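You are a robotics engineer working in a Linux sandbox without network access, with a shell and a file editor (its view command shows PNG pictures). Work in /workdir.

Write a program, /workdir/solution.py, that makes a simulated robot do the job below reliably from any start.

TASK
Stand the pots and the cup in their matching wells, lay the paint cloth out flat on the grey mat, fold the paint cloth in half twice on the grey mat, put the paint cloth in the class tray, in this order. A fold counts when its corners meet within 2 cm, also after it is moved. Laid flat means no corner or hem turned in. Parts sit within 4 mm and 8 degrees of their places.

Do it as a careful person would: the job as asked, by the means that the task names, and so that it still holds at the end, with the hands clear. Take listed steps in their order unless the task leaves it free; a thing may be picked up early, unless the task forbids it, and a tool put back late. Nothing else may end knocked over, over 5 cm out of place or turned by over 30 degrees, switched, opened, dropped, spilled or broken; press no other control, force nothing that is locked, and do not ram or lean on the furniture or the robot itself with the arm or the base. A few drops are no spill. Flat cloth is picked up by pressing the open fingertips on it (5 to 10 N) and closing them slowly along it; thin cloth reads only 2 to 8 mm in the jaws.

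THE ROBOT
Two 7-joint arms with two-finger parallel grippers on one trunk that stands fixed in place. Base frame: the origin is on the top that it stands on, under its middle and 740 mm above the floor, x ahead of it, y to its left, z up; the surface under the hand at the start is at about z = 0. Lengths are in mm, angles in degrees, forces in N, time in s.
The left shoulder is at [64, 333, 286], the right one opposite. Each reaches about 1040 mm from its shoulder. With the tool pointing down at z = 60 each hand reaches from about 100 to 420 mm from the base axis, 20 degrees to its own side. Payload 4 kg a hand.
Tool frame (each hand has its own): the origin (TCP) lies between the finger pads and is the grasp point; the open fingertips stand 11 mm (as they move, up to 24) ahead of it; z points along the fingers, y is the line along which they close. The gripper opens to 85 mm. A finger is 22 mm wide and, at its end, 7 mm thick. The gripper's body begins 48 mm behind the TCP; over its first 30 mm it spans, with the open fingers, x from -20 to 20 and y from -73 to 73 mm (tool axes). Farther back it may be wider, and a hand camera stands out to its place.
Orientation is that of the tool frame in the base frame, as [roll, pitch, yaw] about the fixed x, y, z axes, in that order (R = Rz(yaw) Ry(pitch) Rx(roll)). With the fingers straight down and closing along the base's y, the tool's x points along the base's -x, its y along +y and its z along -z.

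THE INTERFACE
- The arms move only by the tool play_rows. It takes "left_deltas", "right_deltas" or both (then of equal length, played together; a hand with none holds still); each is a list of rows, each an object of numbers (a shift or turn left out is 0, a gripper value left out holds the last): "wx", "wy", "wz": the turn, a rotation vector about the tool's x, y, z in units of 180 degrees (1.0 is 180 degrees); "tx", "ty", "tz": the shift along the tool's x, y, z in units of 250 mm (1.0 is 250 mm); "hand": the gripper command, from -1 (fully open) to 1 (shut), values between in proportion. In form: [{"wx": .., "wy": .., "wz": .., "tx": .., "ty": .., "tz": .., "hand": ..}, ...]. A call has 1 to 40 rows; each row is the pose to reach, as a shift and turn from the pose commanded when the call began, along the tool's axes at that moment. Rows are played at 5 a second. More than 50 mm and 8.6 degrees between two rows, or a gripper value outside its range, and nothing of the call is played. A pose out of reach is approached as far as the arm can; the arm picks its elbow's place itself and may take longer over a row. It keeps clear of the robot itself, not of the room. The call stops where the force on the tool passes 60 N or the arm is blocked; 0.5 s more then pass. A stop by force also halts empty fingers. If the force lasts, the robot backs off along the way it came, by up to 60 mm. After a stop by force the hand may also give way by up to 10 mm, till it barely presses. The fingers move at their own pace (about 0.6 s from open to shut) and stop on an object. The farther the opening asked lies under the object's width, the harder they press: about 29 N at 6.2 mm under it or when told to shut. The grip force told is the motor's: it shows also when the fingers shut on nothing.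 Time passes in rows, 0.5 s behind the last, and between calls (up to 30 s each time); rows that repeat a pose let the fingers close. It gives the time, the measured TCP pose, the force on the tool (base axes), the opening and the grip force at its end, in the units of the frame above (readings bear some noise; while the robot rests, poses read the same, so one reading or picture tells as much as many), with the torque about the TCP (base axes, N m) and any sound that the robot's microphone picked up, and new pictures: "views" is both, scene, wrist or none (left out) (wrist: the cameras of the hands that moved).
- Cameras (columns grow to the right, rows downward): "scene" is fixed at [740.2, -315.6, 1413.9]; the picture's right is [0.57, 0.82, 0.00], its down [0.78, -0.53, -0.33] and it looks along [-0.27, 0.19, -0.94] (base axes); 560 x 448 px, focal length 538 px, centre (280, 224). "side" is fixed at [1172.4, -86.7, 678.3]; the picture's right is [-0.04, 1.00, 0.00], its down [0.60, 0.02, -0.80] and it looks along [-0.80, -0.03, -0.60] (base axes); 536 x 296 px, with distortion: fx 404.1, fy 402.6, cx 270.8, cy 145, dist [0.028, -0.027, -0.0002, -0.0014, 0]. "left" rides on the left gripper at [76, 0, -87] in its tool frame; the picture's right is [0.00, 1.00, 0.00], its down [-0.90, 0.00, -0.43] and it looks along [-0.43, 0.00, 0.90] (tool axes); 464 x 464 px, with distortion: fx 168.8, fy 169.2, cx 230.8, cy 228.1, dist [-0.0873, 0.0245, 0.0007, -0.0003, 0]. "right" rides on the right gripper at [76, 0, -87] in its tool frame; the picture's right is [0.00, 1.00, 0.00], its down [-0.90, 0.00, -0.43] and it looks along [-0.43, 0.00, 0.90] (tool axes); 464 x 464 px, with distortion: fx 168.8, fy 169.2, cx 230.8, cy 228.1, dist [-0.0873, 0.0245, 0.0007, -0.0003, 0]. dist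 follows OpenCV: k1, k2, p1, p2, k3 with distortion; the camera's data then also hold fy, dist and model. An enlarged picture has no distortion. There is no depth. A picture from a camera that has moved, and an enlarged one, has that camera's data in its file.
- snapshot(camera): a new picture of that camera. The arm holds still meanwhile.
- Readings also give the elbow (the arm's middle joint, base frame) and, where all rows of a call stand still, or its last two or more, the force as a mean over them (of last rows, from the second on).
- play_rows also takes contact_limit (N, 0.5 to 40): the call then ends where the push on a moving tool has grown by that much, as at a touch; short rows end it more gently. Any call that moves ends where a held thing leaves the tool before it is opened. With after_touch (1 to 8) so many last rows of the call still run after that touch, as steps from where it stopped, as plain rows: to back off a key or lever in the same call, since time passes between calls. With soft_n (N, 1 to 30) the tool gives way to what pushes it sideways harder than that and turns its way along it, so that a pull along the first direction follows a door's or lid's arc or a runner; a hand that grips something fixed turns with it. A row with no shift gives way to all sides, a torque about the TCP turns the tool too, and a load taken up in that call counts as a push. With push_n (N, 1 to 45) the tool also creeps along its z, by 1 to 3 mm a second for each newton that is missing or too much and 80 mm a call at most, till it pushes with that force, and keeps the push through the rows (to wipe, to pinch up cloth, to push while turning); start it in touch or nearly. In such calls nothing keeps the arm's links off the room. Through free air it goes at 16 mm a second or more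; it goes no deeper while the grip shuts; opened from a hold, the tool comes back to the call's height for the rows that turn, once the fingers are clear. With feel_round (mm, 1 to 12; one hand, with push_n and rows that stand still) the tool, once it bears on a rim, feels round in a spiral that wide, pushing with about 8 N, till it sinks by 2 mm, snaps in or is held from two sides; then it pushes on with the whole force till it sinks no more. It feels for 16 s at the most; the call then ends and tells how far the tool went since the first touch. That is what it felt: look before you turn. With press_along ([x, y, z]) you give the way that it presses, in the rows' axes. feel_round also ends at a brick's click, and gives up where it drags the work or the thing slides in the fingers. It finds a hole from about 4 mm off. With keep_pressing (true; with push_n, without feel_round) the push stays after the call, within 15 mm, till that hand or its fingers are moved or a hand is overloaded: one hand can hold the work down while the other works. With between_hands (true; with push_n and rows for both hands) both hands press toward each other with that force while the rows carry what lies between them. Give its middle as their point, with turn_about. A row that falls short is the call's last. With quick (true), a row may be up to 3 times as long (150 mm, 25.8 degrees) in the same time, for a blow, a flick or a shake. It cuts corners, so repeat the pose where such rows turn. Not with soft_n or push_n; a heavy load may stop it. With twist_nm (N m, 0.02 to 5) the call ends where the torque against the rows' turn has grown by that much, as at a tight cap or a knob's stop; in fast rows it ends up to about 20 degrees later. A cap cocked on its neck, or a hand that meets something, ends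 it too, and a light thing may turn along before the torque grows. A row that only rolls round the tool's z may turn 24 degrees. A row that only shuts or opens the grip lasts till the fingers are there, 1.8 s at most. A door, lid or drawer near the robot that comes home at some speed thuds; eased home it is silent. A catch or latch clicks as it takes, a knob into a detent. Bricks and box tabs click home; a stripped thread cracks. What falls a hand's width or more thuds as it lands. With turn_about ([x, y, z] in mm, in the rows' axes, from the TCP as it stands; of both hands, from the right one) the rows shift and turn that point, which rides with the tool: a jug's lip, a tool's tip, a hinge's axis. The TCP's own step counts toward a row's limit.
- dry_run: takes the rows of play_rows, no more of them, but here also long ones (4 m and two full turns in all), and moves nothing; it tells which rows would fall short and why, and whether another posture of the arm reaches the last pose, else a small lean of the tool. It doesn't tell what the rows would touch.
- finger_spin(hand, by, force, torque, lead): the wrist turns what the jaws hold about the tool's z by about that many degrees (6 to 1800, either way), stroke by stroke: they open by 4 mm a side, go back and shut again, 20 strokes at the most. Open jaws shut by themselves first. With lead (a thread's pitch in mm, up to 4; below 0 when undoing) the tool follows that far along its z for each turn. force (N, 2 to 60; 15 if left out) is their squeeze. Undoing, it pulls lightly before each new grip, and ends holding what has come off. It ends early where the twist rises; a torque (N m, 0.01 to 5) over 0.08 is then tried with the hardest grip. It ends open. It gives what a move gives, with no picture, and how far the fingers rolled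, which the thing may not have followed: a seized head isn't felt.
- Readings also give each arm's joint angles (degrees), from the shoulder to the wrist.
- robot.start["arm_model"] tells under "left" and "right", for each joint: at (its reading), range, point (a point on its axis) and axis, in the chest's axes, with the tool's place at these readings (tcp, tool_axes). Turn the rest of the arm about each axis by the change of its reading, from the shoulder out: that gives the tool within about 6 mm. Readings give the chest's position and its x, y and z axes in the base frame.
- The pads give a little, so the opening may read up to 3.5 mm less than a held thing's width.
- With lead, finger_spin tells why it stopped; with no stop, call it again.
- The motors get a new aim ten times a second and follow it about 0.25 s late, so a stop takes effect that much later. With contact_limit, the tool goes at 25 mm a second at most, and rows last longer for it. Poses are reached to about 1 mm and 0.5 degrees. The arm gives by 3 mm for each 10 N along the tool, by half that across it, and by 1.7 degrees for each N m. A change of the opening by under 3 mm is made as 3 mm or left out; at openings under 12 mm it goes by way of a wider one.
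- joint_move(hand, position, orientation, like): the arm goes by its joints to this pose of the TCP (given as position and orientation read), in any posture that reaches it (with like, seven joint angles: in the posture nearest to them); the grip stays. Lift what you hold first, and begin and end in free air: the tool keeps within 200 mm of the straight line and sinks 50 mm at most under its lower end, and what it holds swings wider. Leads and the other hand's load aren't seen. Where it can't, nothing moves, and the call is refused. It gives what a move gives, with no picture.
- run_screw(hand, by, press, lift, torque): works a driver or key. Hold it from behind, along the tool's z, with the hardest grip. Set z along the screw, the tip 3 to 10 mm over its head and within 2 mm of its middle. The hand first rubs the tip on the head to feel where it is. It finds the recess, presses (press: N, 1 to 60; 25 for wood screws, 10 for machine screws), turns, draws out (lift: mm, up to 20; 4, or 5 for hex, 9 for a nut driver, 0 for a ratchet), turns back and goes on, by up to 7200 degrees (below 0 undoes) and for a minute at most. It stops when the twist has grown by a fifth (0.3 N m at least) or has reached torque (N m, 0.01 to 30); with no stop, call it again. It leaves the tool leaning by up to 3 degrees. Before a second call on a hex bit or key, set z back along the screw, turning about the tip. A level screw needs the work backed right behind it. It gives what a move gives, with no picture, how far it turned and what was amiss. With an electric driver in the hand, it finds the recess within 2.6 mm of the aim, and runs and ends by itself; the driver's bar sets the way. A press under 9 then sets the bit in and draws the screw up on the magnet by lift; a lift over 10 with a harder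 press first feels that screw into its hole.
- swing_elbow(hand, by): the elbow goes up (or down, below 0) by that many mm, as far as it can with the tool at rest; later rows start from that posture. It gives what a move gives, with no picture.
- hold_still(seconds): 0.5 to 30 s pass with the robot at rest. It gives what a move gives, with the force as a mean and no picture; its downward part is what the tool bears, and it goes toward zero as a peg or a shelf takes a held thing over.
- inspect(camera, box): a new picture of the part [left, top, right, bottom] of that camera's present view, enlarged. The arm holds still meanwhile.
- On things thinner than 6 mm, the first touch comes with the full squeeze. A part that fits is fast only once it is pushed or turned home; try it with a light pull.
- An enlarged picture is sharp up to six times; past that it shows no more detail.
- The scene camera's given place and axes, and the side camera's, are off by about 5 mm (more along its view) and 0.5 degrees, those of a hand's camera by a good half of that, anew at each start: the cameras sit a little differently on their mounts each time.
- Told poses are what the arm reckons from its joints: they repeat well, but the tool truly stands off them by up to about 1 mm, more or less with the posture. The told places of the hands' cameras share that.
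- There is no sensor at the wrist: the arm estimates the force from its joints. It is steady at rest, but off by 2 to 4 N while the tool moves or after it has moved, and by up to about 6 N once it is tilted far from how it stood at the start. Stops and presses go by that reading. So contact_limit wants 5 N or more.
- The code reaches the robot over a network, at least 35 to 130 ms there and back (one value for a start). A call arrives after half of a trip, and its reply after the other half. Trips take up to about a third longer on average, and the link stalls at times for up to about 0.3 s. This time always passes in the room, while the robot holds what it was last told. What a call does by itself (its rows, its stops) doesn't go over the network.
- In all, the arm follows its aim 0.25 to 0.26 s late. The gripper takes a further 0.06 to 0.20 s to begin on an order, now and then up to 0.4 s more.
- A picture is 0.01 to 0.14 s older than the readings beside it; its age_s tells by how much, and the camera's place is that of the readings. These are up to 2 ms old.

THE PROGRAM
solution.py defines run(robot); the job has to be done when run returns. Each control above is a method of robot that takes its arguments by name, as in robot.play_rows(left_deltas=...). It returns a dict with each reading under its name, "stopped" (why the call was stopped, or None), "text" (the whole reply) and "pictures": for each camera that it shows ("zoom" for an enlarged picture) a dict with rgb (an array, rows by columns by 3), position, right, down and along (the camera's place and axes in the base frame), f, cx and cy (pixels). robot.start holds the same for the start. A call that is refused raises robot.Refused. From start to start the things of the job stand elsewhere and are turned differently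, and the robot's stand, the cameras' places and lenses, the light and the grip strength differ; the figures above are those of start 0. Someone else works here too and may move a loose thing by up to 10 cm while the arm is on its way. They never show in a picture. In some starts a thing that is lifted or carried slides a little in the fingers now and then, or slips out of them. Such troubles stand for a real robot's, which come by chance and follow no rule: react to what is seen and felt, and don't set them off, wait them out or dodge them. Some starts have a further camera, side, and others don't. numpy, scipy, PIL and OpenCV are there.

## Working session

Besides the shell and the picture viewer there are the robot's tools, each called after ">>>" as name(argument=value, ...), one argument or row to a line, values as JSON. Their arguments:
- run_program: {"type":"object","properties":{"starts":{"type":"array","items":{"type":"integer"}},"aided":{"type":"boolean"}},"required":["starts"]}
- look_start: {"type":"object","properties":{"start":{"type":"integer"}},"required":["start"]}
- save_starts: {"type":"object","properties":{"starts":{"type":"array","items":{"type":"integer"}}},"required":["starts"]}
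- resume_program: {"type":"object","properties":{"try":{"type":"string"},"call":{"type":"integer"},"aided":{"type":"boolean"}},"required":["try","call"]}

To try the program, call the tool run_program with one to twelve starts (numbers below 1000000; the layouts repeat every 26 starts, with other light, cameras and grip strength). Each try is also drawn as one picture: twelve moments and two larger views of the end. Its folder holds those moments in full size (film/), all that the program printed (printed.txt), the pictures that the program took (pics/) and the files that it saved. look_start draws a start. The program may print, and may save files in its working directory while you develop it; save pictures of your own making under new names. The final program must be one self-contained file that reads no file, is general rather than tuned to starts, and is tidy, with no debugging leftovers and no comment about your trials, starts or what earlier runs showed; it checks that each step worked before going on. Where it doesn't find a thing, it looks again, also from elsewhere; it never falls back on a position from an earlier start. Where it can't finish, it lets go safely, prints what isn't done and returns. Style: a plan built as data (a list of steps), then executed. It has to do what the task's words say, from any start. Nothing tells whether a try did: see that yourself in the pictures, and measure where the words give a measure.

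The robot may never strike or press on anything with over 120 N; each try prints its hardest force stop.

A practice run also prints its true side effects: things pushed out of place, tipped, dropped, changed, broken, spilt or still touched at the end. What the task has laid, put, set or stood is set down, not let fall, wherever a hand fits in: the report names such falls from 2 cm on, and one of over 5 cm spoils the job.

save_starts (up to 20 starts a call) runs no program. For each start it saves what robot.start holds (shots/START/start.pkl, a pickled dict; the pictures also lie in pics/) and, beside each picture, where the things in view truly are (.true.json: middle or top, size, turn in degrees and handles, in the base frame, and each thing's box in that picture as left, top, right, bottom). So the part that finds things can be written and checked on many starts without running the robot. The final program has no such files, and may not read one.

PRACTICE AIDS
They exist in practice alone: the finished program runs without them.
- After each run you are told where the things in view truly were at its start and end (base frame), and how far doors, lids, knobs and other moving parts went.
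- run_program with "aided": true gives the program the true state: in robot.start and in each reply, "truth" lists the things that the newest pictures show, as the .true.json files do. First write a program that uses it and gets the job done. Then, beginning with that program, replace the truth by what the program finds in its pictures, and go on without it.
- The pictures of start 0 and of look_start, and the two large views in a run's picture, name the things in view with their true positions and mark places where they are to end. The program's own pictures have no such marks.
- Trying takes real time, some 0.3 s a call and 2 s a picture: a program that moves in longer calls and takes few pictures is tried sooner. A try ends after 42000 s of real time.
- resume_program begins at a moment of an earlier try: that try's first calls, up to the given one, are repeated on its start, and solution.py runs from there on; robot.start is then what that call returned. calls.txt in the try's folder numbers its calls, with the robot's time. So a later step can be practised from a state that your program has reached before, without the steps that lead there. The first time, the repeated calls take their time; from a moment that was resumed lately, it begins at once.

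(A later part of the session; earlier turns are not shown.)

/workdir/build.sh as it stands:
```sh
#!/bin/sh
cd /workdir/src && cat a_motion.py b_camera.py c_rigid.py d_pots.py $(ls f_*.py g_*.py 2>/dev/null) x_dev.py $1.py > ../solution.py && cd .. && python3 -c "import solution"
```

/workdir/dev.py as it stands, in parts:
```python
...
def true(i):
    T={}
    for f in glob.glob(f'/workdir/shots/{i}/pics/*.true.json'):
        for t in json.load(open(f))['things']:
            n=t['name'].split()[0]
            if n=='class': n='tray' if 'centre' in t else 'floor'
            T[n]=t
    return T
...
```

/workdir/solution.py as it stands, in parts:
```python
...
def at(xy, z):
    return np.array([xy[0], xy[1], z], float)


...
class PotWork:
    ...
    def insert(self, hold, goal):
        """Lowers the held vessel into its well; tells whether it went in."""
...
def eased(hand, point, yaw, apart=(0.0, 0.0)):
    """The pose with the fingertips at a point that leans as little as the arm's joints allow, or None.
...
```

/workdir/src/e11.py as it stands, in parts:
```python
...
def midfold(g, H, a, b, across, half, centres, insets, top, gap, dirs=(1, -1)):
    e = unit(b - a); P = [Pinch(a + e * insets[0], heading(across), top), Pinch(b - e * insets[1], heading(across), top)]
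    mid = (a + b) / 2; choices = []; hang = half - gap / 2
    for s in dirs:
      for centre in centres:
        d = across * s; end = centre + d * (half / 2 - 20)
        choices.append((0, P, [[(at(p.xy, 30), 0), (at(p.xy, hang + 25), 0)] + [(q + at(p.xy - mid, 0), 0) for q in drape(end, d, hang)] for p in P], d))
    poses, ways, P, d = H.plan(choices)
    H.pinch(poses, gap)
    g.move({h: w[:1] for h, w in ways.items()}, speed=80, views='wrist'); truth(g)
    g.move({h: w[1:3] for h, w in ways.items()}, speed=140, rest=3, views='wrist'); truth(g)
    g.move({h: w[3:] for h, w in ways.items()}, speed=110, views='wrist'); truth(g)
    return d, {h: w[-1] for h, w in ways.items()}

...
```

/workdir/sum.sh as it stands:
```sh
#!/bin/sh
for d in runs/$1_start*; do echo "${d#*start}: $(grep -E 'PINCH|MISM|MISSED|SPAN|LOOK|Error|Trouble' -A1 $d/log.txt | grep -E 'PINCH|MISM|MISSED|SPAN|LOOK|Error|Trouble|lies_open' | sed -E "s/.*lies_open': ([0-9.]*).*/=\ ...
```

```bash
cd /workdir; cat > t11.py <<'E'
import sys; sys.path.insert(0,'/workdir')
import solution as S, numpy as np, dev
from solution import *
for i in range(26):
    T=dev.true(i); mat=np.array(T['grey']['top'])[:2]; tray=np.array(T['tray']['centre'])[:2]
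    out=[]
    for u,z in ((137,150),(137,116),(-6,11)):
        for h,s,yaw in (('left',1,270),('right',-1,90)):
            p=eased(h,at(tray+(u,s*72),z),yaw,np.array([0,s*14.]))
            out.append(None if p is None else p.lean.round().tolist())
    print(i,mat,tray,out)
E
python3 t11.py
```

```text
0 [410. 120.] [ 495. -362.] [[-16.0, 32.0], [0.0, -14.0], [-16.0, 32.0], [0.0, -14.0], [0.0, 14.0], [0.0, -14.0]]
1 [410. 170.] [ 495. -312.] [[-13.0, 27.0], [0.0, -14.0], [-13.0, 27.0], [0.0, -14.0], [0.0, 14.0], [0.0, -14.0]]
2 [410. 220.] [ 495. -262.] [[-9.0, 22.0], [0.0, -14.0], [-9.0, 22.0], [0.0, -14.0], [0.0, 14.0], [0.0, -14.0]]
3 [410. 170.] [ 495. -312.] [[-13.0, 27.0], [0.0, -14.0], [-13.0, 27.0], [0.0, -14.0], [0.0, 14.0], [0.0, -14.0]]
4 [410. 170.] [ 495. -312.] [[-13.0, 27.0], [0.0, -14.0], [-13.0, 27.0], [0.0, -14.0], [0.0, 14.0], [0.0, -14.0]]
5 [410. 170.] [ 495. -312.] [[-13.0, 27.0], [0.0, -14.0], [-13.0, 27.0], [0.0, -14.0], [0.0, 14.0], [0.0, -14.0]]
6 [410. 170.] [ 495. -312.] [[-13.0, 27.0], [0.0, -14.0], [-13.0, 27.0], [0.0, -14.0], [0.0, 14.0], [0.0, -14.0]]
7 [410. 120.] [ 495. -362.] [[-16.0, 32.0], [0.0, -14.0], [-16.0, 32.0], [0.0, -14.0], [0.0, 14.0], [0.0, -14.0]]
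8 [410. 170.] [ 495. -312.] [[-13.0, 27.0], [0.0, -14.0], [-13.0, 27.0], [0.0, -14.0], [0.0, 14.0], [0.0, -14.0]]
9 [410. 170.] [ 495. -312.] [[-13.0, 27.0], [0.0, -14.0], [-13.0, 27.0], [0.0, -14.0], [0.0, 14.0], [0.0, -14.0]]
10 [360. 220.] [ 445. -262.] [[-4.0, 18.0], [0.0, -14.0], [-4.0, 18.0], [0.0, -14.0], [0.0, 14.0], [0.0, -14.0]]
11 [360. 220.] [ 445. -262.] [[-4.0, 18.0], [0.0, -14.0], [-4.0, 18.0], [0.0, -14.0], [0.0, 14.0], [0.0, -14.0]]
12 [410. 170.] [ 495. -312.] [[-13.0, 27.0], [0.0, -14.0], [-13.0, 27.0], [0.0, -14.0], [0.0, 14.0], [0.0, -14.0]]
13 [410. 170.] [ 495. -312.] [[-13.0, 27.0], [0.0, -14.0], [-13.0, 27.0], [0.0, -14.0], [0.0, 14.0], [0.0, -14.0]]
14 [360. 220.] [ 445. -262.] [[-4.0, 18.0], [0.0, -14.0], [-4.0, 18.0], [0.0, -14.0], [0.0, 14.0], [0.0, -14.0]]
15 [410. 170.] [ 495. -312.] [[-13.0, 27.0], [0.0, -14.0], [-13.0, 27.0], [0.0, -14.0], [0.0, 14.0], [0.0, -14.0]]
16 [410. 170.] [ 495. -312.] [[-13.0, 27.0], [0.0, -14.0], [-13.0, 27.0], [0.0, -14.0], [0.0, 14.0], [0.0, -14.0]]
17 [410. 170.] [ 495. -312.] [[-13.0, 27.0], [0.0, -14.0], [-13.0, 27.0], [0.0, -14.0], [0.0, 14.0], [0.0, -14.0]]
18 [410. 170.] [ 495. -312.] [[-13.0, 27.0], [0.0, -14.0], [-13.0, 27.0], [0.0, -14.0], [0.0, 14.0], [0.0, -14.0]]
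19 [360. 170.] [ 445. -312.] [[-8.0, 23.0], [0.0, -14.0], [-8.0, 23.0], [0.0, -14.0], [0.0, 14.0], [0.0, -14.0]]
20 [410. 170.] [ 495. -312.] [[-13.0, 27.0], [0.0, -14.0], [-13.0, 27.0], [0.0, -14.0], [0.0, 14.0], [0.0, -14.0]]
21 [410. 220.] [ 495. -262.] [[-9.0, 22.0], [0.0, -14.0], [-9.0, 22.0], [0.0, -14.0], [0.0, 14.0], [0.0, -14.0]]
22 [360.  20.] [ 445. -462.] [[-18.0, 38.0], [0.0, -14.0], [-18.0, 38.0], [0.0, -14.0], [-6.0, 25.0], [0.0, -14.0]]
23 [410.  70.] [ 495. -412.] [[-19.0, 37.0], [0.0, -14.0], [-19.0, 37.0], [0.0, -14.0], [-6.0, 24.0], [0.0, -14.0]]
24 [360. 170.] [ 445. -312.] [[-8.0, 23.0], [0.0, -14.0], [-8.0, 23.0], [0.0, -14.0], [0.0, 14.0], [0.0, -14.0]]
25 [360. 120.] [ 445. -362.] [[-12.0, 28.0], [0.0, -14.0], [-12.0, 28.0], [0.0, -14.0], [0.0, 14.0], [0.0, -14.0]]
```

```bash
cd /workdir; sed -i 's/choices.append((0, P, \[\[(at(p.xy, 30), 0), (at(p.xy, hang + 25)/choices.append((0.15 * abs(centre[1] - 30), P, [[(at(p.xy, 30), 0), (at(p.xy, hang + 25)/' src/e11.py; ./build.sh e11; grep -c "0.15 \* abs(centre" solution.py
```

```text
1
```

>>> run_program(
  starts=[52,53,29,30,31,34,36,38,39,48,49,51],
  aided=true,
)

```text
start 52: the program ran to its end; ended at 182 s after 77 calls; force stops 1, the hardest at 60 N; side effects: none; picture: runs/019_start52/film.png
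truly, at the start (base frame, mm): white class paint pot middle [245.0, -245.0, 22.0], turned -40.0 degrees; yellow class paint pot middle [120.0, -74.0, 22.0], turned -73.0 degrees; red class paint pot middle [442.0, -197.0, 22.0], turned -99.0 degrees; blue class paint pot middle [374.0, -181.0, 22.0], turned -54.0 degrees; black class paint pot middle [283.0, -163.0, 22.0], turned -77.0 degrees; green rinsing cup middle [539.0, -170.0, 30.0], turned -109.0 degrees; paint cloth middle [259.0, -411.0, 21.0], its own corners [[284.0, -421.0, 1.0], [195.0, -478.0, 1.0], [350.0, -474.0, 1.0], [284.0, -260.0, 2.0]], 28% lying open; grey mat top [410.0, 120.0, 0.0], turned -90.0 degrees; class tray top [522.0, -362.0, 6.0], turned -90.0 degrees; class tray middle [495.0, -362.0, 10.0], turned -90.0 degrees
truly, at the end (base frame, mm): white class paint pot middle [245.0, -245.0, 22.0], turned -40.0 degrees; yellow class paint pot middle [120.0, -74.0, 22.0], turned -73.0 degrees; red class paint pot middle [442.0, -197.0, 22.0], turned -99.0 degrees; blue class paint pot middle [374.0, -181.0, 22.0], turned -54.0 degrees; black class paint pot middle [283.0, -163.0, 22.0], turned -77.0 degrees; green rinsing cup middle [570.0, -187.0, 22.0], turned -129.0 degrees; paint cloth middle [383.0, 28.0, 2.0], its own corners [[231.0, 204.0, 1.0], [297.0, -120.0, 5.0], [531.0, -147.0, 1.0], [500.0, 218.0, 10.0]], 95% lying open; grey mat top [410.0, 120.0, 0.0], turned -90.0 degrees; class tray top [522.0, -362.0, 6.0], turned -90.0 degrees; teal t-shirt middle [275.0, 513.0, 31.0], its own corners (two of the hem, then the upper outer ends) [[197.0, 506.0, 1.0], [269.0, 516.0, 1.0], [325.0, 412.0, 1.0], [221.0, 588.0, 1.0]], the middle of its top edge [359.0, 489.0, 5.0],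 20% lying open; folded teal t-shirt middle [531.0, 505.0, 31.0], turned -89.0 degrees; folded teal t-shirt middle [530.0, 497.0, 10.0], turned -91.0 degrees

start 53: the program ran to its end; ended at 168 s after 73 calls; force stops 0; side effects: none; picture: runs/019_start53/film.png
truly, at the start (base frame, mm): white class paint pot middle [107.0, -225.0, 22.0], turned -111.0 degrees; yellow class paint pot middle [238.0, -199.0, 22.0], turned -129.0 degrees; red class paint pot middle [68.0, -90.0, 22.0], turned 123.0 degrees; blue class paint pot middle [411.0, -154.0, 22.0], turned -61.0 degrees; black class paint pot middle [322.0, -134.0, 22.0], turned -113.0 degrees; green rinsing cup middle [565.0, -134.0, 30.0], turned -89.0 degrees; paint cloth middle [245.0, -337.0, 22.0], its own corners [[265.0, -333.0, 1.0], [189.0, -408.0, 1.0], [326.0, -391.0, 1.0], [267.0, -185.0, 5.0]], 27% lying open; grey mat top [410.0, 170.0, 0.0], turned -90.0 degrees; class tray top [522.0, -312.0, 6.0], turned -90.0 degrees; class tray middle [495.0, -312.0, 10.0], turned -90.0 degrees
truly, at the end (base frame, mm): white class paint pot middle [107.0, -225.0, 22.0], turned -111.0 degrees; yellow class paint pot middle [238.0, -199.0, 22.0], turned -129.0 degrees; red class paint pot middle [68.0, -90.0, 22.0], turned 123.0 degrees; blue class paint pot middle [411.0, -154.0, 22.0], turned -61.0 degrees; black class paint pot middle [322.0, -134.0, 22.0], turned -113.0 degrees; green rinsing cup middle [565.0, -134.0, 30.0], turned -89.0 degrees; paint cloth middle [452.0, 126.0, 3.0], its own corners [[308.0, 308.0, 2.0], [354.0, -56.0, 1.0], [591.0, -55.0, 1.0], [538.0, 283.0, 10.0]], 93% lying open; grey mat top [410.0, 170.0, 0.0], turned -90.0 degrees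; class tray top [522.0, -312.0, 6.0], turned -90.0 degrees; teal t-shirt middle [275.0, 563.0, 31.0], its own corners (two of the hem, then the upper outer ends) [[197.0, 556.0, 1.0], [269.0, 566.0, 1.0], [325.0, 462.0, 1.0], [221.0, 638.0, 1.0]], the middle of its top edge [359.0, 539.0, 5.0], 20% lying open; folded teal t-shirt middle [531.0, 555.0, 31.0], turned -89.0 degrees; folded teal t-shirt middle [530.0, 547.0, 10.0], turned -91.0 degrees

start 29: the program ran to its end; ended at 199 s after 77 calls; force stops 1, the hardest at 60 N; side effects: none; picture: runs/019_start29/film.png
truly, at the start (base frame, mm): white class paint pot middle [342.0, -130.0, 22.0], turned -105.0 degrees; yellow class paint pot middle [73.0, -154.0, 22.0], turned -101.0 degrees; red class paint pot middle [458.0, -115.0, 22.0], turned -161.0 degrees; blue class paint pot middle [124.0, -137.0, 22.0], turned 76.0 degrees; black class paint pot middle [286.0, -152.0, 22.0], turned -176.0 degrees; green rinsing cup middle [217.0, -177.0, 30.0], turned 157.0 degrees; paint cloth middle [261.0, -328.0, 20.0], its own corners [[278.0, -332.0, 2.0], [193.0, -413.0, 1.0], [354.0, -360.0, 1.0], [282.0, -171.0, 1.0]], 29% lying open; grey mat top [410.0, 170.0, 0.0], turned -90.0 degrees; class tray top [522.0, -312.0, 6.0], turned -90.0 degrees; class tray middle [495.0, -312.0, 10.0], turned -90.0 degrees
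truly, at the end (base frame, mm): white class paint pot middle [342.0, -130.0, 22.0], turned -105.0 degrees; yellow class paint pot middle [73.0, -154.0, 22.0], turned -101.0 degrees; red class paint pot middle [479.0, -145.0, 15.0], turned -173.0 degrees; blue class paint pot middle [124.0, -137.0, 22.0], turned 76.0 degrees; black class paint pot middle [286.0, -152.0, 22.0], turned -176.0 degrees; green rinsing cup middle [217.0, -177.0, 30.0], turned 157.0 degrees; paint cloth middle [449.0, 129.0, 3.0], its own corners [[328.0, 223.0, 4.0], [307.0, -21.0, 1.0], [568.0, -71.0, 4.0], [571.0, 295.0, 1.0]], 83% lying open; grey mat top [410.0, 170.0, 0.0], turned -90.0 degrees; class tray top [522.0, -312.0, 6.0], turned -90.0 degrees; teal t-shirt middle [275.0, 563.0, 31.0], its own corners (two of the hem, then the upper outer ends) [[197.0, 556.0, 1.0], [269.0, 566.0, 1.0], [325.0, 462.0, 1.0], [221.0, 638.0, 1.0]], the middle of its top edge [359.0, 539.0, 5.0], 20% lying open; folded teal t-shirt middle [531.0, 555.0, 31.0], turned -89.0 degrees; folded teal t-shirt middle [530.0, 547.0, 10.0], turned -91.0 degrees

start 30: the program ran to its end; ended at 164 s after 73 calls; force stops 0; side effects: none; picture: runs/019_start30/film.png
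truly, at the start (base frame, mm): white class paint pot middle [376.0, -131.0, 22.0], turned -82.0 degrees; yellow class paint pot middle [237.0, -220.0, 22.0], turned 125.0 degrees; red class paint pot middle [435.0, -122.0, 22.0], turned -90.0 degrees; blue class paint pot middle [293.0, -147.0, 22.0], turned 117.0 degrees; black class paint pot middle [120.0, -176.0, 22.0], turned 152.0 degrees; green rinsing cup middle [548.0, -127.0, 30.0], turned 91.0 degrees; paint cloth middle [226.0, -357.0, 24.0], its own corners [[249.0, -349.0, 1.0], [149.0, -424.0, 1.0], [295.0, -419.0, 1.0], [258.0, -212.0, 25.0]], 28% lying open; grey mat top [410.0, 170.0, 0.0], turned -90.0 degrees; class tray top [522.0, -312.0, 6.0], turned -90.0 degrees; class tray middle [495.0, -312.0, 10.0], turned -90.0 degrees
truly, at the end (base frame, mm): white class paint pot middle [376.0, -131.0, 22.0], turned -82.0 degrees; yellow class paint pot middle [237.0, -219.0, 22.0], turned 126.0 degrees; red class paint pot middle [435.0, -122.0, 22.0], turned -90.0 degrees; blue class paint pot middle [293.0, -147.0, 22.0], turned 117.0 degrees; black class paint pot middle [120.0, -176.0, 22.0], turned 152.0 degrees; green rinsing cup middle [547.0, -137.0, 30.0], turned 90.0 degrees; paint cloth middle [454.0, 148.0, 2.0], its own corners [[326.0, 333.0, 1.0], [315.0, -30.0, 12.0], [572.0, -54.0, 1.0], [579.0, 318.0, 1.0]], 96% lying open; grey mat top [410.0, 170.0, 0.0], turned -90.0 degrees; class tray top [522.0, -312.0, 6.0], turned -90.0 degrees; teal t-shirt middle [275.0, 563.0, 31.0], its own corners (two of the hem, then the upper outer ends) [[197.0, 556.0, 1.0], [269.0, 566.0, 1.0], [325.0, 462.0, 1.0], [221.0, 638.0, 1.0]], the middle of its top edge [359.0, 539.0, 5.0], 20%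 lying open; folded teal t-shirt middle [531.0, 555.0, 31.0], turned -89.0 degrees; folded teal t-shirt middle [530.0, 547.0, 10.0], turned -91.0 degrees

start 31: the program ran to its end; ended at 180 s after 66 calls; force stops 0; side effects: none; picture: runs/019_start31/film.png
truly, at the start (base frame, mm): white class paint pot middle [204.0, -192.0, 22.0], turned 88.0 degrees; yellow class paint pot middle [373.0, -123.0, 22.0], turned 57.0 degrees; red class paint pot middle [487.0, -133.0, 22.0], turned -114.0 degrees; blue class paint pot middle [69.0, -111.0, 22.0], turned 149.0 degrees; black class paint pot middle [287.0, -138.0, 22.0], turned -106.0 degrees; green rinsing cup middle [651.0, -127.0, 30.0], turned -101.0 degrees; paint cloth middle [243.0, -375.0, 22.0], its own corners [[257.0, -384.0, 1.0], [166.0, -437.0, 1.0], [329.0, -409.0, 1.0], [273.0, -213.0, 2.0]], 29% lying open; grey mat top [410.0, 170.0, 0.0], turned -90.0 degrees; class tray top [522.0, -312.0, 6.0], turned -90.0 degrees; class tray middle [495.0, -312.0, 10.0], turned -90.0 degrees
truly, at the end (base frame, mm): white class paint pot middle [204.0, -192.0, 22.0], turned 88.0 degrees; yellow class paint pot middle [373.0, -123.0, 22.0], turned 57.0 degrees; red class paint pot middle [492.0, -130.0, 15.0], turned -61.0 degrees; blue class paint pot middle [69.0, -111.0, 22.0], turned 149.0 degrees; black class paint pot middle [287.0, -138.0, 22.0], turned -106.0 degrees; green rinsing cup middle [651.0, -127.0, 30.0], turned -101.0 degrees; paint cloth middle [537.0, -297.0, 11.0], its own corners [[575.0, -196.0, 7.0], [599.0, -202.0, 7.0], [606.0, -205.0, 7.0], [604.0, -207.0, 9.0]], 26% lying open; grey mat top [410.0, 170.0, 0.0], turned -90.0 degrees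; class tray top [522.0, -312.0, 6.0], turned -90.0 degrees; class tray middle [495.0, -312.0, 10.0], turned -90.0 degrees; teal t-shirt middle [274.0, 563.0, 31.0], its own corners (two of the hem, then the upper outer ends) [[197.0, 556.0, 1.0], [269.0, 566.0, 1.0], [325.0, 462.0, 1.0], [220.0, 638.0, 1.0]], the middle of its top edge [359.0, 539.0, 5.0], 20% lying open; folded teal t-shirt middle [531.0, 555.0, 31.0], turned -89.0 degrees; folded teal t-shirt middle [530.0, 547.0, 10.0], turned -91.0 degrees

start 34: the program ran to its end; ended at 177 s after 73 calls; force stops 0; side effects: none; picture: runs/019_start34/film.png
truly, at the start (base frame, mm): white class paint pot middle [358.0, -126.0, 22.0], turned -65.0 degrees; yellow class paint pot middle [181.0, -221.0, 22.0], turned -147.0 degrees; red class paint pot middle [432.0, -144.0, 22.0], turned -127.0 degrees; blue class paint pot middle [281.0, -115.0, 22.0], turned 45.0 degrees; black class paint pot middle [583.0, -137.0, 22.0], turned 12.0 degrees; green rinsing cup middle [520.0, -132.0, 30.0], turned -80.0 degrees; paint cloth middle [249.0, -365.0, 23.0], its own corners [[258.0, -368.0, 1.0], [164.0, -434.0, 4.0], [336.0, -397.0, 1.0], [287.0, -205.0, 1.0]], 27% lying open; grey mat top [410.0, 170.0, 0.0], turned -90.0 degrees; class tray top [522.0, -312.0, 6.0], turned -90.0 degrees; class tray middle [495.0, -312.0, 10.0], turned -90.0 degrees
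truly, at the end (base frame, mm): white class paint pot middle [358.0, -126.0, 22.0], turned -65.0 degrees; yellow class paint pot middle [181.0, -221.0, 22.0], turned -147.0 degrees; red class paint pot middle [432.0, -144.0, 22.0], turned -127.0 degrees; blue class paint pot middle [281.0, -115.0, 22.0], turned 45.0 degrees; black class paint pot middle [583.0, -137.0, 22.0], turned 12.0 degrees; green rinsing cup middle [520.0, -132.0, 30.0], turned -80.0 degrees; paint cloth middle [409.0, 111.0, 10.0], its own corners [[303.0, 266.0, 1.0], [286.0, 21.0, 1.0], [432.0, 104.0, 1.0], [547.0, 234.0, 1.0]], 60% lying open; grey mat top [410.0, 170.0, 0.0], turned -90.0 degrees; class tray top [522.0, -312.0, 6.0], turned -90.0 degrees; teal t-shirt middle [275.0, 563.0, 31.0], its own corners (two of the hem, then the upper outer ends) [[197.0, 556.0, 1.0], [269.0, 566.0, 1.0], [325.0, 462.0, 1.0], [221.0, 638.0, 1.0]], the middle of its top edge [359.0, 539.0, 5.0], 20% lying open; folded teal t-shirt middle [531.0, 555.0, 31.0], turned -89.0 degrees; folded teal t-shirt middle [530.0, 547.0, 10.0], turned -91.0 degrees

start 36: the program ran to its end; ended at 179 s after 73 calls; force stops 0; side effects: none; picture: runs/019_start36/film.png
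truly, at the start (base frame, mm): white class paint pot middle [305.0, -75.0, 22.0], turned -164.0 degrees; yellow class paint pot middle [88.0, -228.0, 22.0], turned 54.0 degrees; red class paint pot middle [368.0, -106.0, 22.0], turned -90.0 degrees; blue class paint pot middle [160.0, -71.0, 22.0], turned -90.0 degrees; black class paint pot middle [67.0, -90.0, 22.0], turned 82.0 degrees; green rinsing cup middle [496.0, -70.0, 30.0], turned -102.0 degrees; paint cloth middle [210.0, -327.0, 22.0], its own corners [[234.0, -326.0, 1.0], [135.0, -421.0, 1.0], [302.0, -382.0, 1.0], [250.0, -173.0, 2.0]], 30% lying open; grey mat top [360.0, 220.0, 0.0], turned -90.0 degrees; class tray top [472.0, -262.0, 6.0], turned -90.0 degrees; class tray middle [445.0, -262.0, 10.0], turned -90.0 degrees
truly, at the end (base frame, mm): white class paint pot middle [305.0, -75.0, 22.0], turned -164.0 degrees; yellow class paint pot middle [88.0, -228.0, 22.0], turned 54.0 degrees; red class paint pot middle [368.0, -106.0, 22.0], turned -90.0 degrees; blue class paint pot middle [160.0, -71.0, 22.0], turned -90.0 degrees; black class paint pot middle [67.0, -90.0, 22.0], turned 82.0 degrees; green rinsing cup middle [495.0, -68.0, 30.0], turned -105.0 degrees; paint cloth middle [437.0, 179.0, 2.0], its own corners [[328.0, 377.0, 10.0], [306.0, 19.0, 1.0], [556.0, -27.0, 1.0], [564.0, 346.0, 1.0]], 96% lying open; grey mat top [360.0, 220.0, 0.0], turned -90.0 degrees; class tray top [472.0, -262.0, 6.0], turned -90.0 degrees; folded teal t-shirt middle [481.0, 605.0, 31.0], turned -89.0 degrees; folded teal t-shirt middle [480.0, 597.0, 10.0], turned -91.0 degrees; teal t-shirt middle [224.0, 613.0, 31.0], its own corners (two of the hem, then the upper outer ends) [[147.0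, 606.0, 1.0], [219.0, 616.0, 1.0], [275.0, 512.0, 1.0], [170.0, 688.0, 1.0]], the middle of its top edge [309.0, 589.0, 5.0], 20% lying open

start 38: the program ran to its end; ended at 71 s after 47 calls; force stops 0; side effects: none; picture: runs/019_start38/film.png
truly, at the start (base frame, mm): white class paint pot middle [406.0, -148.0, 22.0], turned -89.0 degrees; yellow class paint pot middle [183.0, -264.0, 22.0], turned -12.0 degrees; red class paint pot middle [466.0, -110.0, 22.0], turned -59.0 degrees; blue class paint pot middle [95.0, -57.0, 22.0], turned -180.0 degrees; black class paint pot middle [175.0, -114.0, 22.0], turned 29.0 degrees; green rinsing cup middle [630.0, -115.0, 30.0], turned 100.0 degrees; paint cloth middle [250.0, -387.0, 23.0], its own corners [[271.0, -391.0, 1.0], [174.0, -449.0, 1.0], [324.0, -468.0, 1.0], [300.0, -241.0, 1.0]], 27% lying open; grey mat top [410.0, 170.0, 0.0], turned -90.0 degrees; class tray top [522.0, -312.0, 6.0], turned -90.0 degrees; class tray middle [495.0, -312.0, 10.0], turned -90.0 degrees
truly, at the end (base frame, mm): white class paint pot middle [406.0, -148.0, 22.0], turned -89.0 degrees; yellow class paint pot middle [183.0, -264.0, 22.0], turned -12.0 degrees; red class paint pot middle [466.0, -110.0, 22.0], turned -59.0 degrees; blue class paint pot middle [95.0, -57.0, 22.0], turned -180.0 degrees; black class paint pot middle [175.0, -114.0, 22.0], turned 29.0 degrees; green rinsing cup middle [630.0, -115.0, 30.0], turned 100.0 degrees; paint cloth middle [497.0, 283.0, 15.0], its own corners [[349.0, 195.0, 25.0], [505.0, 220.0, 1.0], [564.0, 219.0, 10.0], [551.0, 306.0, 1.0]], 29% lying open; grey mat top [410.0, 170.0, 0.0], turned -90.0 degrees; class tray top [522.0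, -312.0, 6.0], turned -90.0 degrees; teal t-shirt middle [275.0, 563.0, 31.0], its own corners (two of the hem, then the upper outer ends) [[197.0, 556.0, 1.0], [269.0, 566.0, 1.0], [325.0, 462.0, 1.0], [221.0, 638.0, 1.0]], the middle of its top edge [359.0, 539.0, 5.0], 20% lying open; folded teal t-shirt middle [531.0, 555.0, 31.0], turned -89.0 degrees; folded teal t-shirt middle [530.0, 547.0, 10.0], turned -91.0 degrees

start 39: the program ran to its end; ended at 197 s after 79 calls; force stops 2, the hardest at 80 N; side effects: none; picture: runs/019_start39/film.png
truly, at the start (base frame, mm): white class paint pot middle [305.0, -159.0, 22.0], turned -113.0 degrees; yellow class paint pot middle [204.0, -222.0, 22.0], turned -140.0 degrees; red class paint pot middle [371.0, -145.0, 22.0], turned -104.0 degrees; blue class paint pot middle [84.0, 64.0, 22.0], turned -81.0 degrees; black class paint pot middle [90.0, -58.0, 22.0], turned -130.0 degrees; green rinsing cup middle [543.0, -123.0, 30.0], turned 70.0 degrees; paint cloth middle [273.0, -345.0, 19.0], its own corners [[287.0, -344.0, 1.0], [193.0, -434.0, 4.0], [363.0, -382.0, 1.0], [282.0, -192.0, 1.0]], 28% lying open; grey mat top [410.0, 170.0, 0.0], turned -90.0 degrees; class tray top [522.0, -312.0, 6.0], turned -90.0 degrees; class tray middle [495.0, -312.0, 10.0], turned -90.0 degrees
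truly, at the end (base frame, mm): white class paint pot middle [305.0, -159.0, 22.0], turned -113.0 degrees; yellow class paint pot middle [204.0, -222.0, 22.0], turned -140.0 degrees; red class paint pot middle [371.0, -145.0, 22.0], turned -104.0 degrees; blue class paint pot middle [84.0, 64.0, 22.0], turned -81.0 degrees; black class paint pot middle [90.0, -58.0, 22.0], turned -130.0 degrees; green rinsing cup middle [547.0, -153.0, 30.0], turned 71.0 degrees; paint cloth middle [469.0, 158.0, 3.0], its own corners [[363.0, 369.0, 4.0], [357.0, 17.0, 1.0], [572.0, -55.0, 1.0], [570.0, 299.0, 1.0]], 87% lying open; grey mat top [410.0, 170.0, 0.0], turned -90.0 degrees; class tray top [522.0, -312.0, 6.0], turned -90.0 degrees; teal t-shirt middle [275.0, 563.0, 31.0], its own corners (two of the hem, then the upper outer ends) [[197.0, 556.0, 1.0], [269.0, 566.0, 1.0], [325.0, 462.0, 1.0], [221.0, 638.0, 1.0]], the middle of its top edge [359.0, 539.0, 5.0], 20% lying open; folded teal t-shirt middle [531.0, 555.0, 31.0], turned -89.0 degrees; folded teal t-shirt middle [530.0, 547.0, 10.0], turned -91.0 degrees

start 48: the program ran to its end; ended at 2 s after 10 calls; force stops 0; side effects: none; picture: runs/019_start48/film.png
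truly, at the start (base frame, mm): white class paint pot middle [276.0, -277.0, 22.0], turned -157.0 degrees; yellow class paint pot middle [139.0, -286.0, 22.0], turned 29.0 degrees; red class paint pot middle [361.0, -266.0, 22.0], turned -36.0 degrees; blue class paint pot middle [-9.0, -161.0, 22.0], turned -63.0 degrees; black class paint pot middle [589.0, -275.0, 22.0], turned -3.0 degrees; green rinsing cup middle [479.0, -290.0, 30.0], turned -130.0 degrees; paint cloth middle [208.0, -515.0, 21.0], its own corners [[230.0, -519.0, 1.0], [141.0, -590.0, 1.0], [274.0, -580.0, 1.0], [237.0, -365.0, 1.0]], 28% lying open; grey mat top [360.0, 20.0, 0.0], turned -90.0 degrees; class tray top [472.0, -462.0, 6.0], turned -90.0 degrees; class tray middle [445.0, -462.0, 10.0], turned -90.0 degrees
truly, at the end (base frame, mm): white class paint pot middle [276.0, -277.0, 22.0], turned -157.0 degrees; yellow class paint pot middle [139.0, -286.0, 22.0], turned 29.0 degrees; red class paint pot middle [361.0, -266.0, 22.0], turned -36.0 degrees; blue class paint pot middle [-9.0, -161.0, 22.0], turned -63.0 degrees; black class paint pot middle [589.0, -275.0, 22.0], turned -3.0 degrees; green rinsing cup middle [479.0, -290.0, 30.0], turned -130.0 degrees; paint cloth middle [208.0, -515.0, 21.0], its own corners [[230.0, -519.0, 1.0], [141.0, -590.0, 1.0], [274.0, -580.0, 1.0], [237.0, -365.0, 1.0]], 28% lying open; grey mat top [360.0, 20.0, 0.0], turned -90.0 degrees; class tray top [472.0, -462.0, 6.0], turned -90.0 degrees; class tray middle [445.0, -462.0, 10.0], turned -90.0 degrees

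start 49: the program ran to its end; ended at 140 s after 67 calls; force stops 0; side effects: none; picture: runs/019_start49/film.png
truly, at the start (base frame, mm): white class paint pot middle [380.0, -257.0, 22.0], turned 97.0 degrees; yellow class paint pot middle [177.0, -342.0, 22.0], turned -142.0 degrees; red class paint pot middle [468.0, -257.0, 22.0], turned -100.0 degrees; blue class paint pot middle [56.0, -142.0, 22.0], turned 165.0 degrees; black class paint pot middle [236.0, -287.0, 22.0], turned 20.0 degrees; green rinsing cup middle [609.0, -221.0, 30.0], turned 96.0 degrees; paint cloth middle [268.0, -467.0, 24.0], its own corners [[279.0, -467.0, 1.0], [181.0, -535.0, 4.0], [359.0, -507.0, 1.0], [314.0, -317.0, 1.0]], 27% lying open; grey mat top [410.0, 70.0, 0.0], turned -90.0 degrees; class tray top [522.0, -412.0, 6.0], turned -90.0 degrees; class tray middle [495.0, -412.0, 10.0], turned -90.0 degrees
truly, at the end (base frame, mm): white class paint pot middle [380.0, -257.0, 22.0], turned 97.0 degrees; yellow class paint pot middle [177.0, -342.0, 22.0], turned -142.0 degrees; red class paint pot middle [468.0, -257.0, 22.0], turned -100.0 degrees; blue class paint pot middle [56.0, -142.0, 22.0], turned 165.0 degrees; black class paint pot middle [236.0, -287.0, 22.0], turned 20.0 degrees; green rinsing cup middle [609.0, -221.0, 30.0], turned 96.0 degrees; paint cloth middle [542.0, 91.0, 11.0], its own corners [[519.0, 89.0, 16.0], [532.0, -108.0, 7.0], [515.0, 90.0, 3.0], [440.0, 188.0, 1.0]], 32% lying open; grey mat top [410.0, 70.0, 0.0], turned -90.0 degrees; class tray top [522.0, -412.0, 6.0], turned -90.0 degrees; teal t-shirt middle [275.0, 463.0, 31.0], its own corners (two of the hem, then the upper outer ends) [[197.0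, 456.0, 1.0], [269.0, 466.0, 1.0], [325.0, 362.0, 1.0], [221.0, 538.0, 1.0]], the middle of its top edge [359.0, 439.0, 5.0], 20% lying open; folded teal t-shirt middle [531.0, 455.0, 31.0], turned -89.0 degrees; folded teal t-shirt middle [530.0, 447.0, 10.0], turned -91.0 degrees

start 51: the program ran to its end; ended at 95 s after 61 calls; force stops 0; side effects: none; picture: runs/019_start51/film.png
truly, at the start (base frame, mm): white class paint pot middle [21.0, -197.0, 22.0], turned 125.0 degrees; yellow class paint pot middle [68.0, -52.0, 22.0], turned 20.0 degrees; red class paint pot middle [557.0, -180.0, 22.0], turned 42.0 degrees; blue class paint pot middle [106.0, -170.0, 22.0], turned 109.0 degrees; black class paint pot middle [307.0, -207.0, 22.0], turned -84.0 degrees; green rinsing cup middle [382.0, -164.0, 30.0], turned 55.0 degrees; paint cloth middle [182.0, -384.0, 24.0], its own corners [[195.0, -380.0, 1.0], [97.0, -451.0, 3.0], [266.0, -420.0, 1.0], [229.0, -237.0, 1.0]], 26% lying open; grey mat top [360.0, 120.0, 0.0], turned -90.0 degrees; class tray top [472.0, -362.0, 6.0], turned -90.0 degrees; class tray middle [445.0, -362.0, 10.0], turned -90.0 degrees
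truly, at the end (base frame, mm): white class paint pot middle [21.0, -197.0, 22.0], turned 125.0 degrees; yellow class paint pot middle [68.0, -52.0, 22.0], turned 20.0 degrees; red class paint pot middle [557.0, -180.0, 22.0], turned 42.0 degrees; blue class paint pot middle [106.0, -170.0, 22.0], turned 109.0 degrees; black class paint pot middle [307.0, -207.0, 22.0], turned -84.0 degrees; green rinsing cup middle [382.0, -164.0, 30.0], turned 55.0 degrees; paint cloth middle [370.0, 9.0, 8.0], its own corners [[272.0, 183.0, 2.0], [352.0, -61.0, 2.0], [457.0, -27.0, 6.0], [534.0, 116.0, 1.0]], 56% lying open; grey mat top [360.0, 120.0, 0.0], turned -90.0 degrees; class tray top [472.0, -362.0, 6.0], turned -90.0 degrees; folded teal t-shirt middle [481.0, 505.0, 31.0], turned -89.0 degrees; folded teal t-shirt middle [480.0, 497.0, 10.0], turned -91.0 degrees; teal t-shirt middle [225.0, 513.0, 31.0], its own corners (two of the hem, then the upper outer ends) [[147.0, 506.0, 1.0], [219.0, 516.0, 1.0], [275.0, 412.0, 1.0], [171.0, 588.0, 1.0]], the middle of its top edge [309.0, 489.0, 5.0], 20% lying open
```

```bash
cd /workdir; ./sum.sh 019 | cut -c1-330; grep -h -E "NOTE" runs/019_start*/log.txt | tr '\n' ' ' | sed 's/NOTE//g' | cut -c1-1500; echo; grep -c NOPLAN runs/019_start*/log.txt | tr '\n' ' '; STEP=2.2 python3 looks.py 019 52 53 29 30 31 36 39
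```

```text
29: P50{3.2} |kite =0.43 P50{2.5, 2.5} S124 =0.21 |pass0 =0.34 P48{3.2, 39.6} S203 =0.21 |pass1 =0.28 P48{3.2, 2.9} S197 =0.13 |pass2 =0.72 P48{4.0, 2.9} S239 =0.22 |pass3 =0.79 P48{3.6, 2.9} S254 =0.22 |pass4 =0.83     if k == 4: raise Trouble('not flat') <run_path>.Trouble: not flat 
30: P50{4.3} |kite =0.42 P50{2.0, 2.4} S141 =0.23 |pass0 =0.53 P42{5.6, 2.8} S272 =0.25 |pass1 =0.69 P42{2.8, 2.0} S287 =0.18 |pass2 =0.93 P42{2.8, 3.2} S269 =0.21 |pass3 =0.95 P42{2.4, 2.8} S255 =0.26 |pass4 =0.96     if k == 4: raise Trouble('not flat') <run_path>.Trouble: not flat 
31: P50{3.2} |kite =0.61 P50{2.3, 2.9} S351 =0.35 |pass0 =0.62 P42{2.9, 2.9} S269 =0.19 |pass1 =0.97 P52{2.3, 2.3} |fold1 =0.51 MM1 4 8 P52{3.6, 4.8} MM2 48 PINCH regrip {7.2, 7.2} |tray =0.26 MM3 32 
34: P50{3.5} |kite =0.43 P50{4.3, 0.8} S234 =0.29 |pass0 =0.63 P42{3.1, 2.3} S188 =0.18 |pass1 =0.78 P42{4.7, 2.3} S152 =0.19 |pass2 =0.72 P42{3.1, 2.7} S152 =0.17 |pass3 =0.68 P42{3.1, 2.0} S118 =0.17 |pass4 =0.6     if k == 4: raise Trouble('not flat') <run_path>.Trouble: not flat 
36: P50{2.5} |kite =0.4 P50{4.0, 4.0} S170 =0.21 |pass0 =0.58 P48{2.5, 3.6} S166 =0.2 |pass1 =0.58 P48{2.5, 5.1} S148 =0.19 |pass2 =0.48 P48{2.5, 3.6} S163 =0.27 |pass3 =0.56 P48{3.2, 2.5} S252 =0.22 |pass4 =0.96     if k == 4: raise Trouble('not flat') <run_path>.Trouble: not flat 
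38: P50{3.6} |kite =0.43 P50{6.8, 2.3} S233 =0.33 |pass0 =0.29 |pass1 =0.29 |pass2 =0.29 |pass3 =0.29 |pass4 =0.29     if k == 4: raise Trouble('not flat') <run_path>.Trouble: not flat 
39: P50{3.9} |kite =0.41 P50{3.9, 2.3} S167 =0.24 |pass0 =0.32 P42{7.0, 3.9} S122 =0.2 |pass1 =0.46 P42{42.5, 42.1} S319 =0.46 |pass2 =0.46 P42{3.1, 2.3} S254 =0.23 |pass3 =0.66 P42{4.3, 2.3} S257 =0.27 |pass4 =0.87     if k == 4: raise Trouble('not flat') <run_path>.Trouble: not flat 
48: TypeError: cannot unpack non-iterable NoneType object 
49: P50{5.1} |kite =0.46 P50{4.8, 2.4} S260 =0.33 |pass0 =0.43 P48{6.8, 2.4} S181 =0.23 |pass1 =0.36 P48{8.2, 2.4} S203 =0.23 |pass2 =0.32 |pass3 =0.32 |pass4 =0.32     if k == 4: raise Trouble('not flat') <run_path>.Trouble: not flat 
51: P50{6.0} |kite =0.49 P50{4.4, 2.4} S253 =0.32 |pass0 =0.54 P42{2.4, 2.4} S170 =0.21 |pass1 =0.56 |pass2 =0.56 |pass3 =0.56 |pass4 =0.56     if k == 4: raise Trouble('not flat') <run_path>.Trouble: not flat 
52: P50{4.1} |kite =0.43 P50{7.6, 2.4} S185 =0.23 |pass0 =0.57 P48{2.4, 9.7} S236 =0.19 |pass1 =0.91 P48{11.1, 2.7} S256 =0.2 |pass2 =0.88 P48{4.9, 6.8} S227 =0.27 |pass3 =0.95 P48{29.2, 38.9} S308 =0.95 |pass4 =0.95     if k == 4: raise Trouble('not flat') <run_path>.Trouble: not flat 
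53: P50{3.9} |kite =0.44 P50{2.9, 2.1} S166 =0.24 |pass0 =0.37 P48{5.2, 3.9} S309 =0.33 |pass1 =0.63 P48{2.3, 2.1} S252 =0.24 |pass2 =0.98 P48{2.3, 2.3} S251 =0.21 |pass3 =0.91 P48{2.1, 2.3} S237 =0.28 |pass4 =0.93     if k == 4: raise Trouble('not flat') <run_path>.Trouble: not flat 
 worst 398 4 46  hold 0 1  worst 417 4 46  hold 0 1  worst 157 4 46  hold 2 3  worst 156 4 46  hold 2 3  worst 145 4 46  worst 207 14 42  hold 0 1  worst 187 14 42  hold 2 3  worst 28 14 42  hold 0 1  worst 58 14 42  hold 2 3  worst 38 14 42  worst 289 4 42  hold 0 1  worst 6 4 42  worst 298 14 42  hold 0 1  worst 167 14 42  hold 2 3  worst 231 14 42  hold 0 1  worst 196 14 42  hold 2 3  worst 267 14 42  worst 248 14 46  hold 0 1  worst 219 14 46  hold 2 3  worst 302 14 46  hold 2 3  worst 256 14 46  hold 2 3  worst 58 14 46  worst 377 14 42  hold 0 1  worst 377 14 42  hold 0 1  worst 377 14 42  hold 0 1  worst 377 14 42  hold 0 1  worst 377 14 42  worst 434 4 42  hold 0 1  worst 302 4 42  hold 2 3  worst 303 4 42  hold 0 1  worst 190 4 42  hold 2 3  worst 121 4 42  worst 325 4 46  hold 0 1  worst 391 4 46  hold 0 1  worst 470 4 46  hold 2 3  worst 470 4 46  hold 2 3  worst 470 4 46  worst 241 4 42  hold 0 1  worst 228 4 42  hold 2 3  worst 228 4 42  hold 2 3  worst 228 4 42  hold 2 3  worst 228 4 42  worst 290 14 46  hold 0 1  worst 96 14 46  hold 2 3  worst 58 14 46  hold 0 1  worst 75 14 46  hold 2 3  worst 80 14 46  worst 405 4 46  hold 0 1  worst 131 4 46  hold 2 3  worst 50 4 46  hold 0 1  worst 64 4 46  hold 2 3  worst 89 4 46 

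runs/019_start29/log.txt:0 runs/019_start30/log.txt:0 runs/019_start31/log.txt:0 runs/019_start34/log.txt:0 runs/019_start36/log.txt:0 runs/019_start38/log.txt:4 runs/019_start39/log.txt:0 runs/019_start48/log.txt:0 runs/019_start49/log.txt:2 runs/019_start51/log.txt:3 runs/019_start52/log.txt:0 runs/019_start53/log.txt:0 
```

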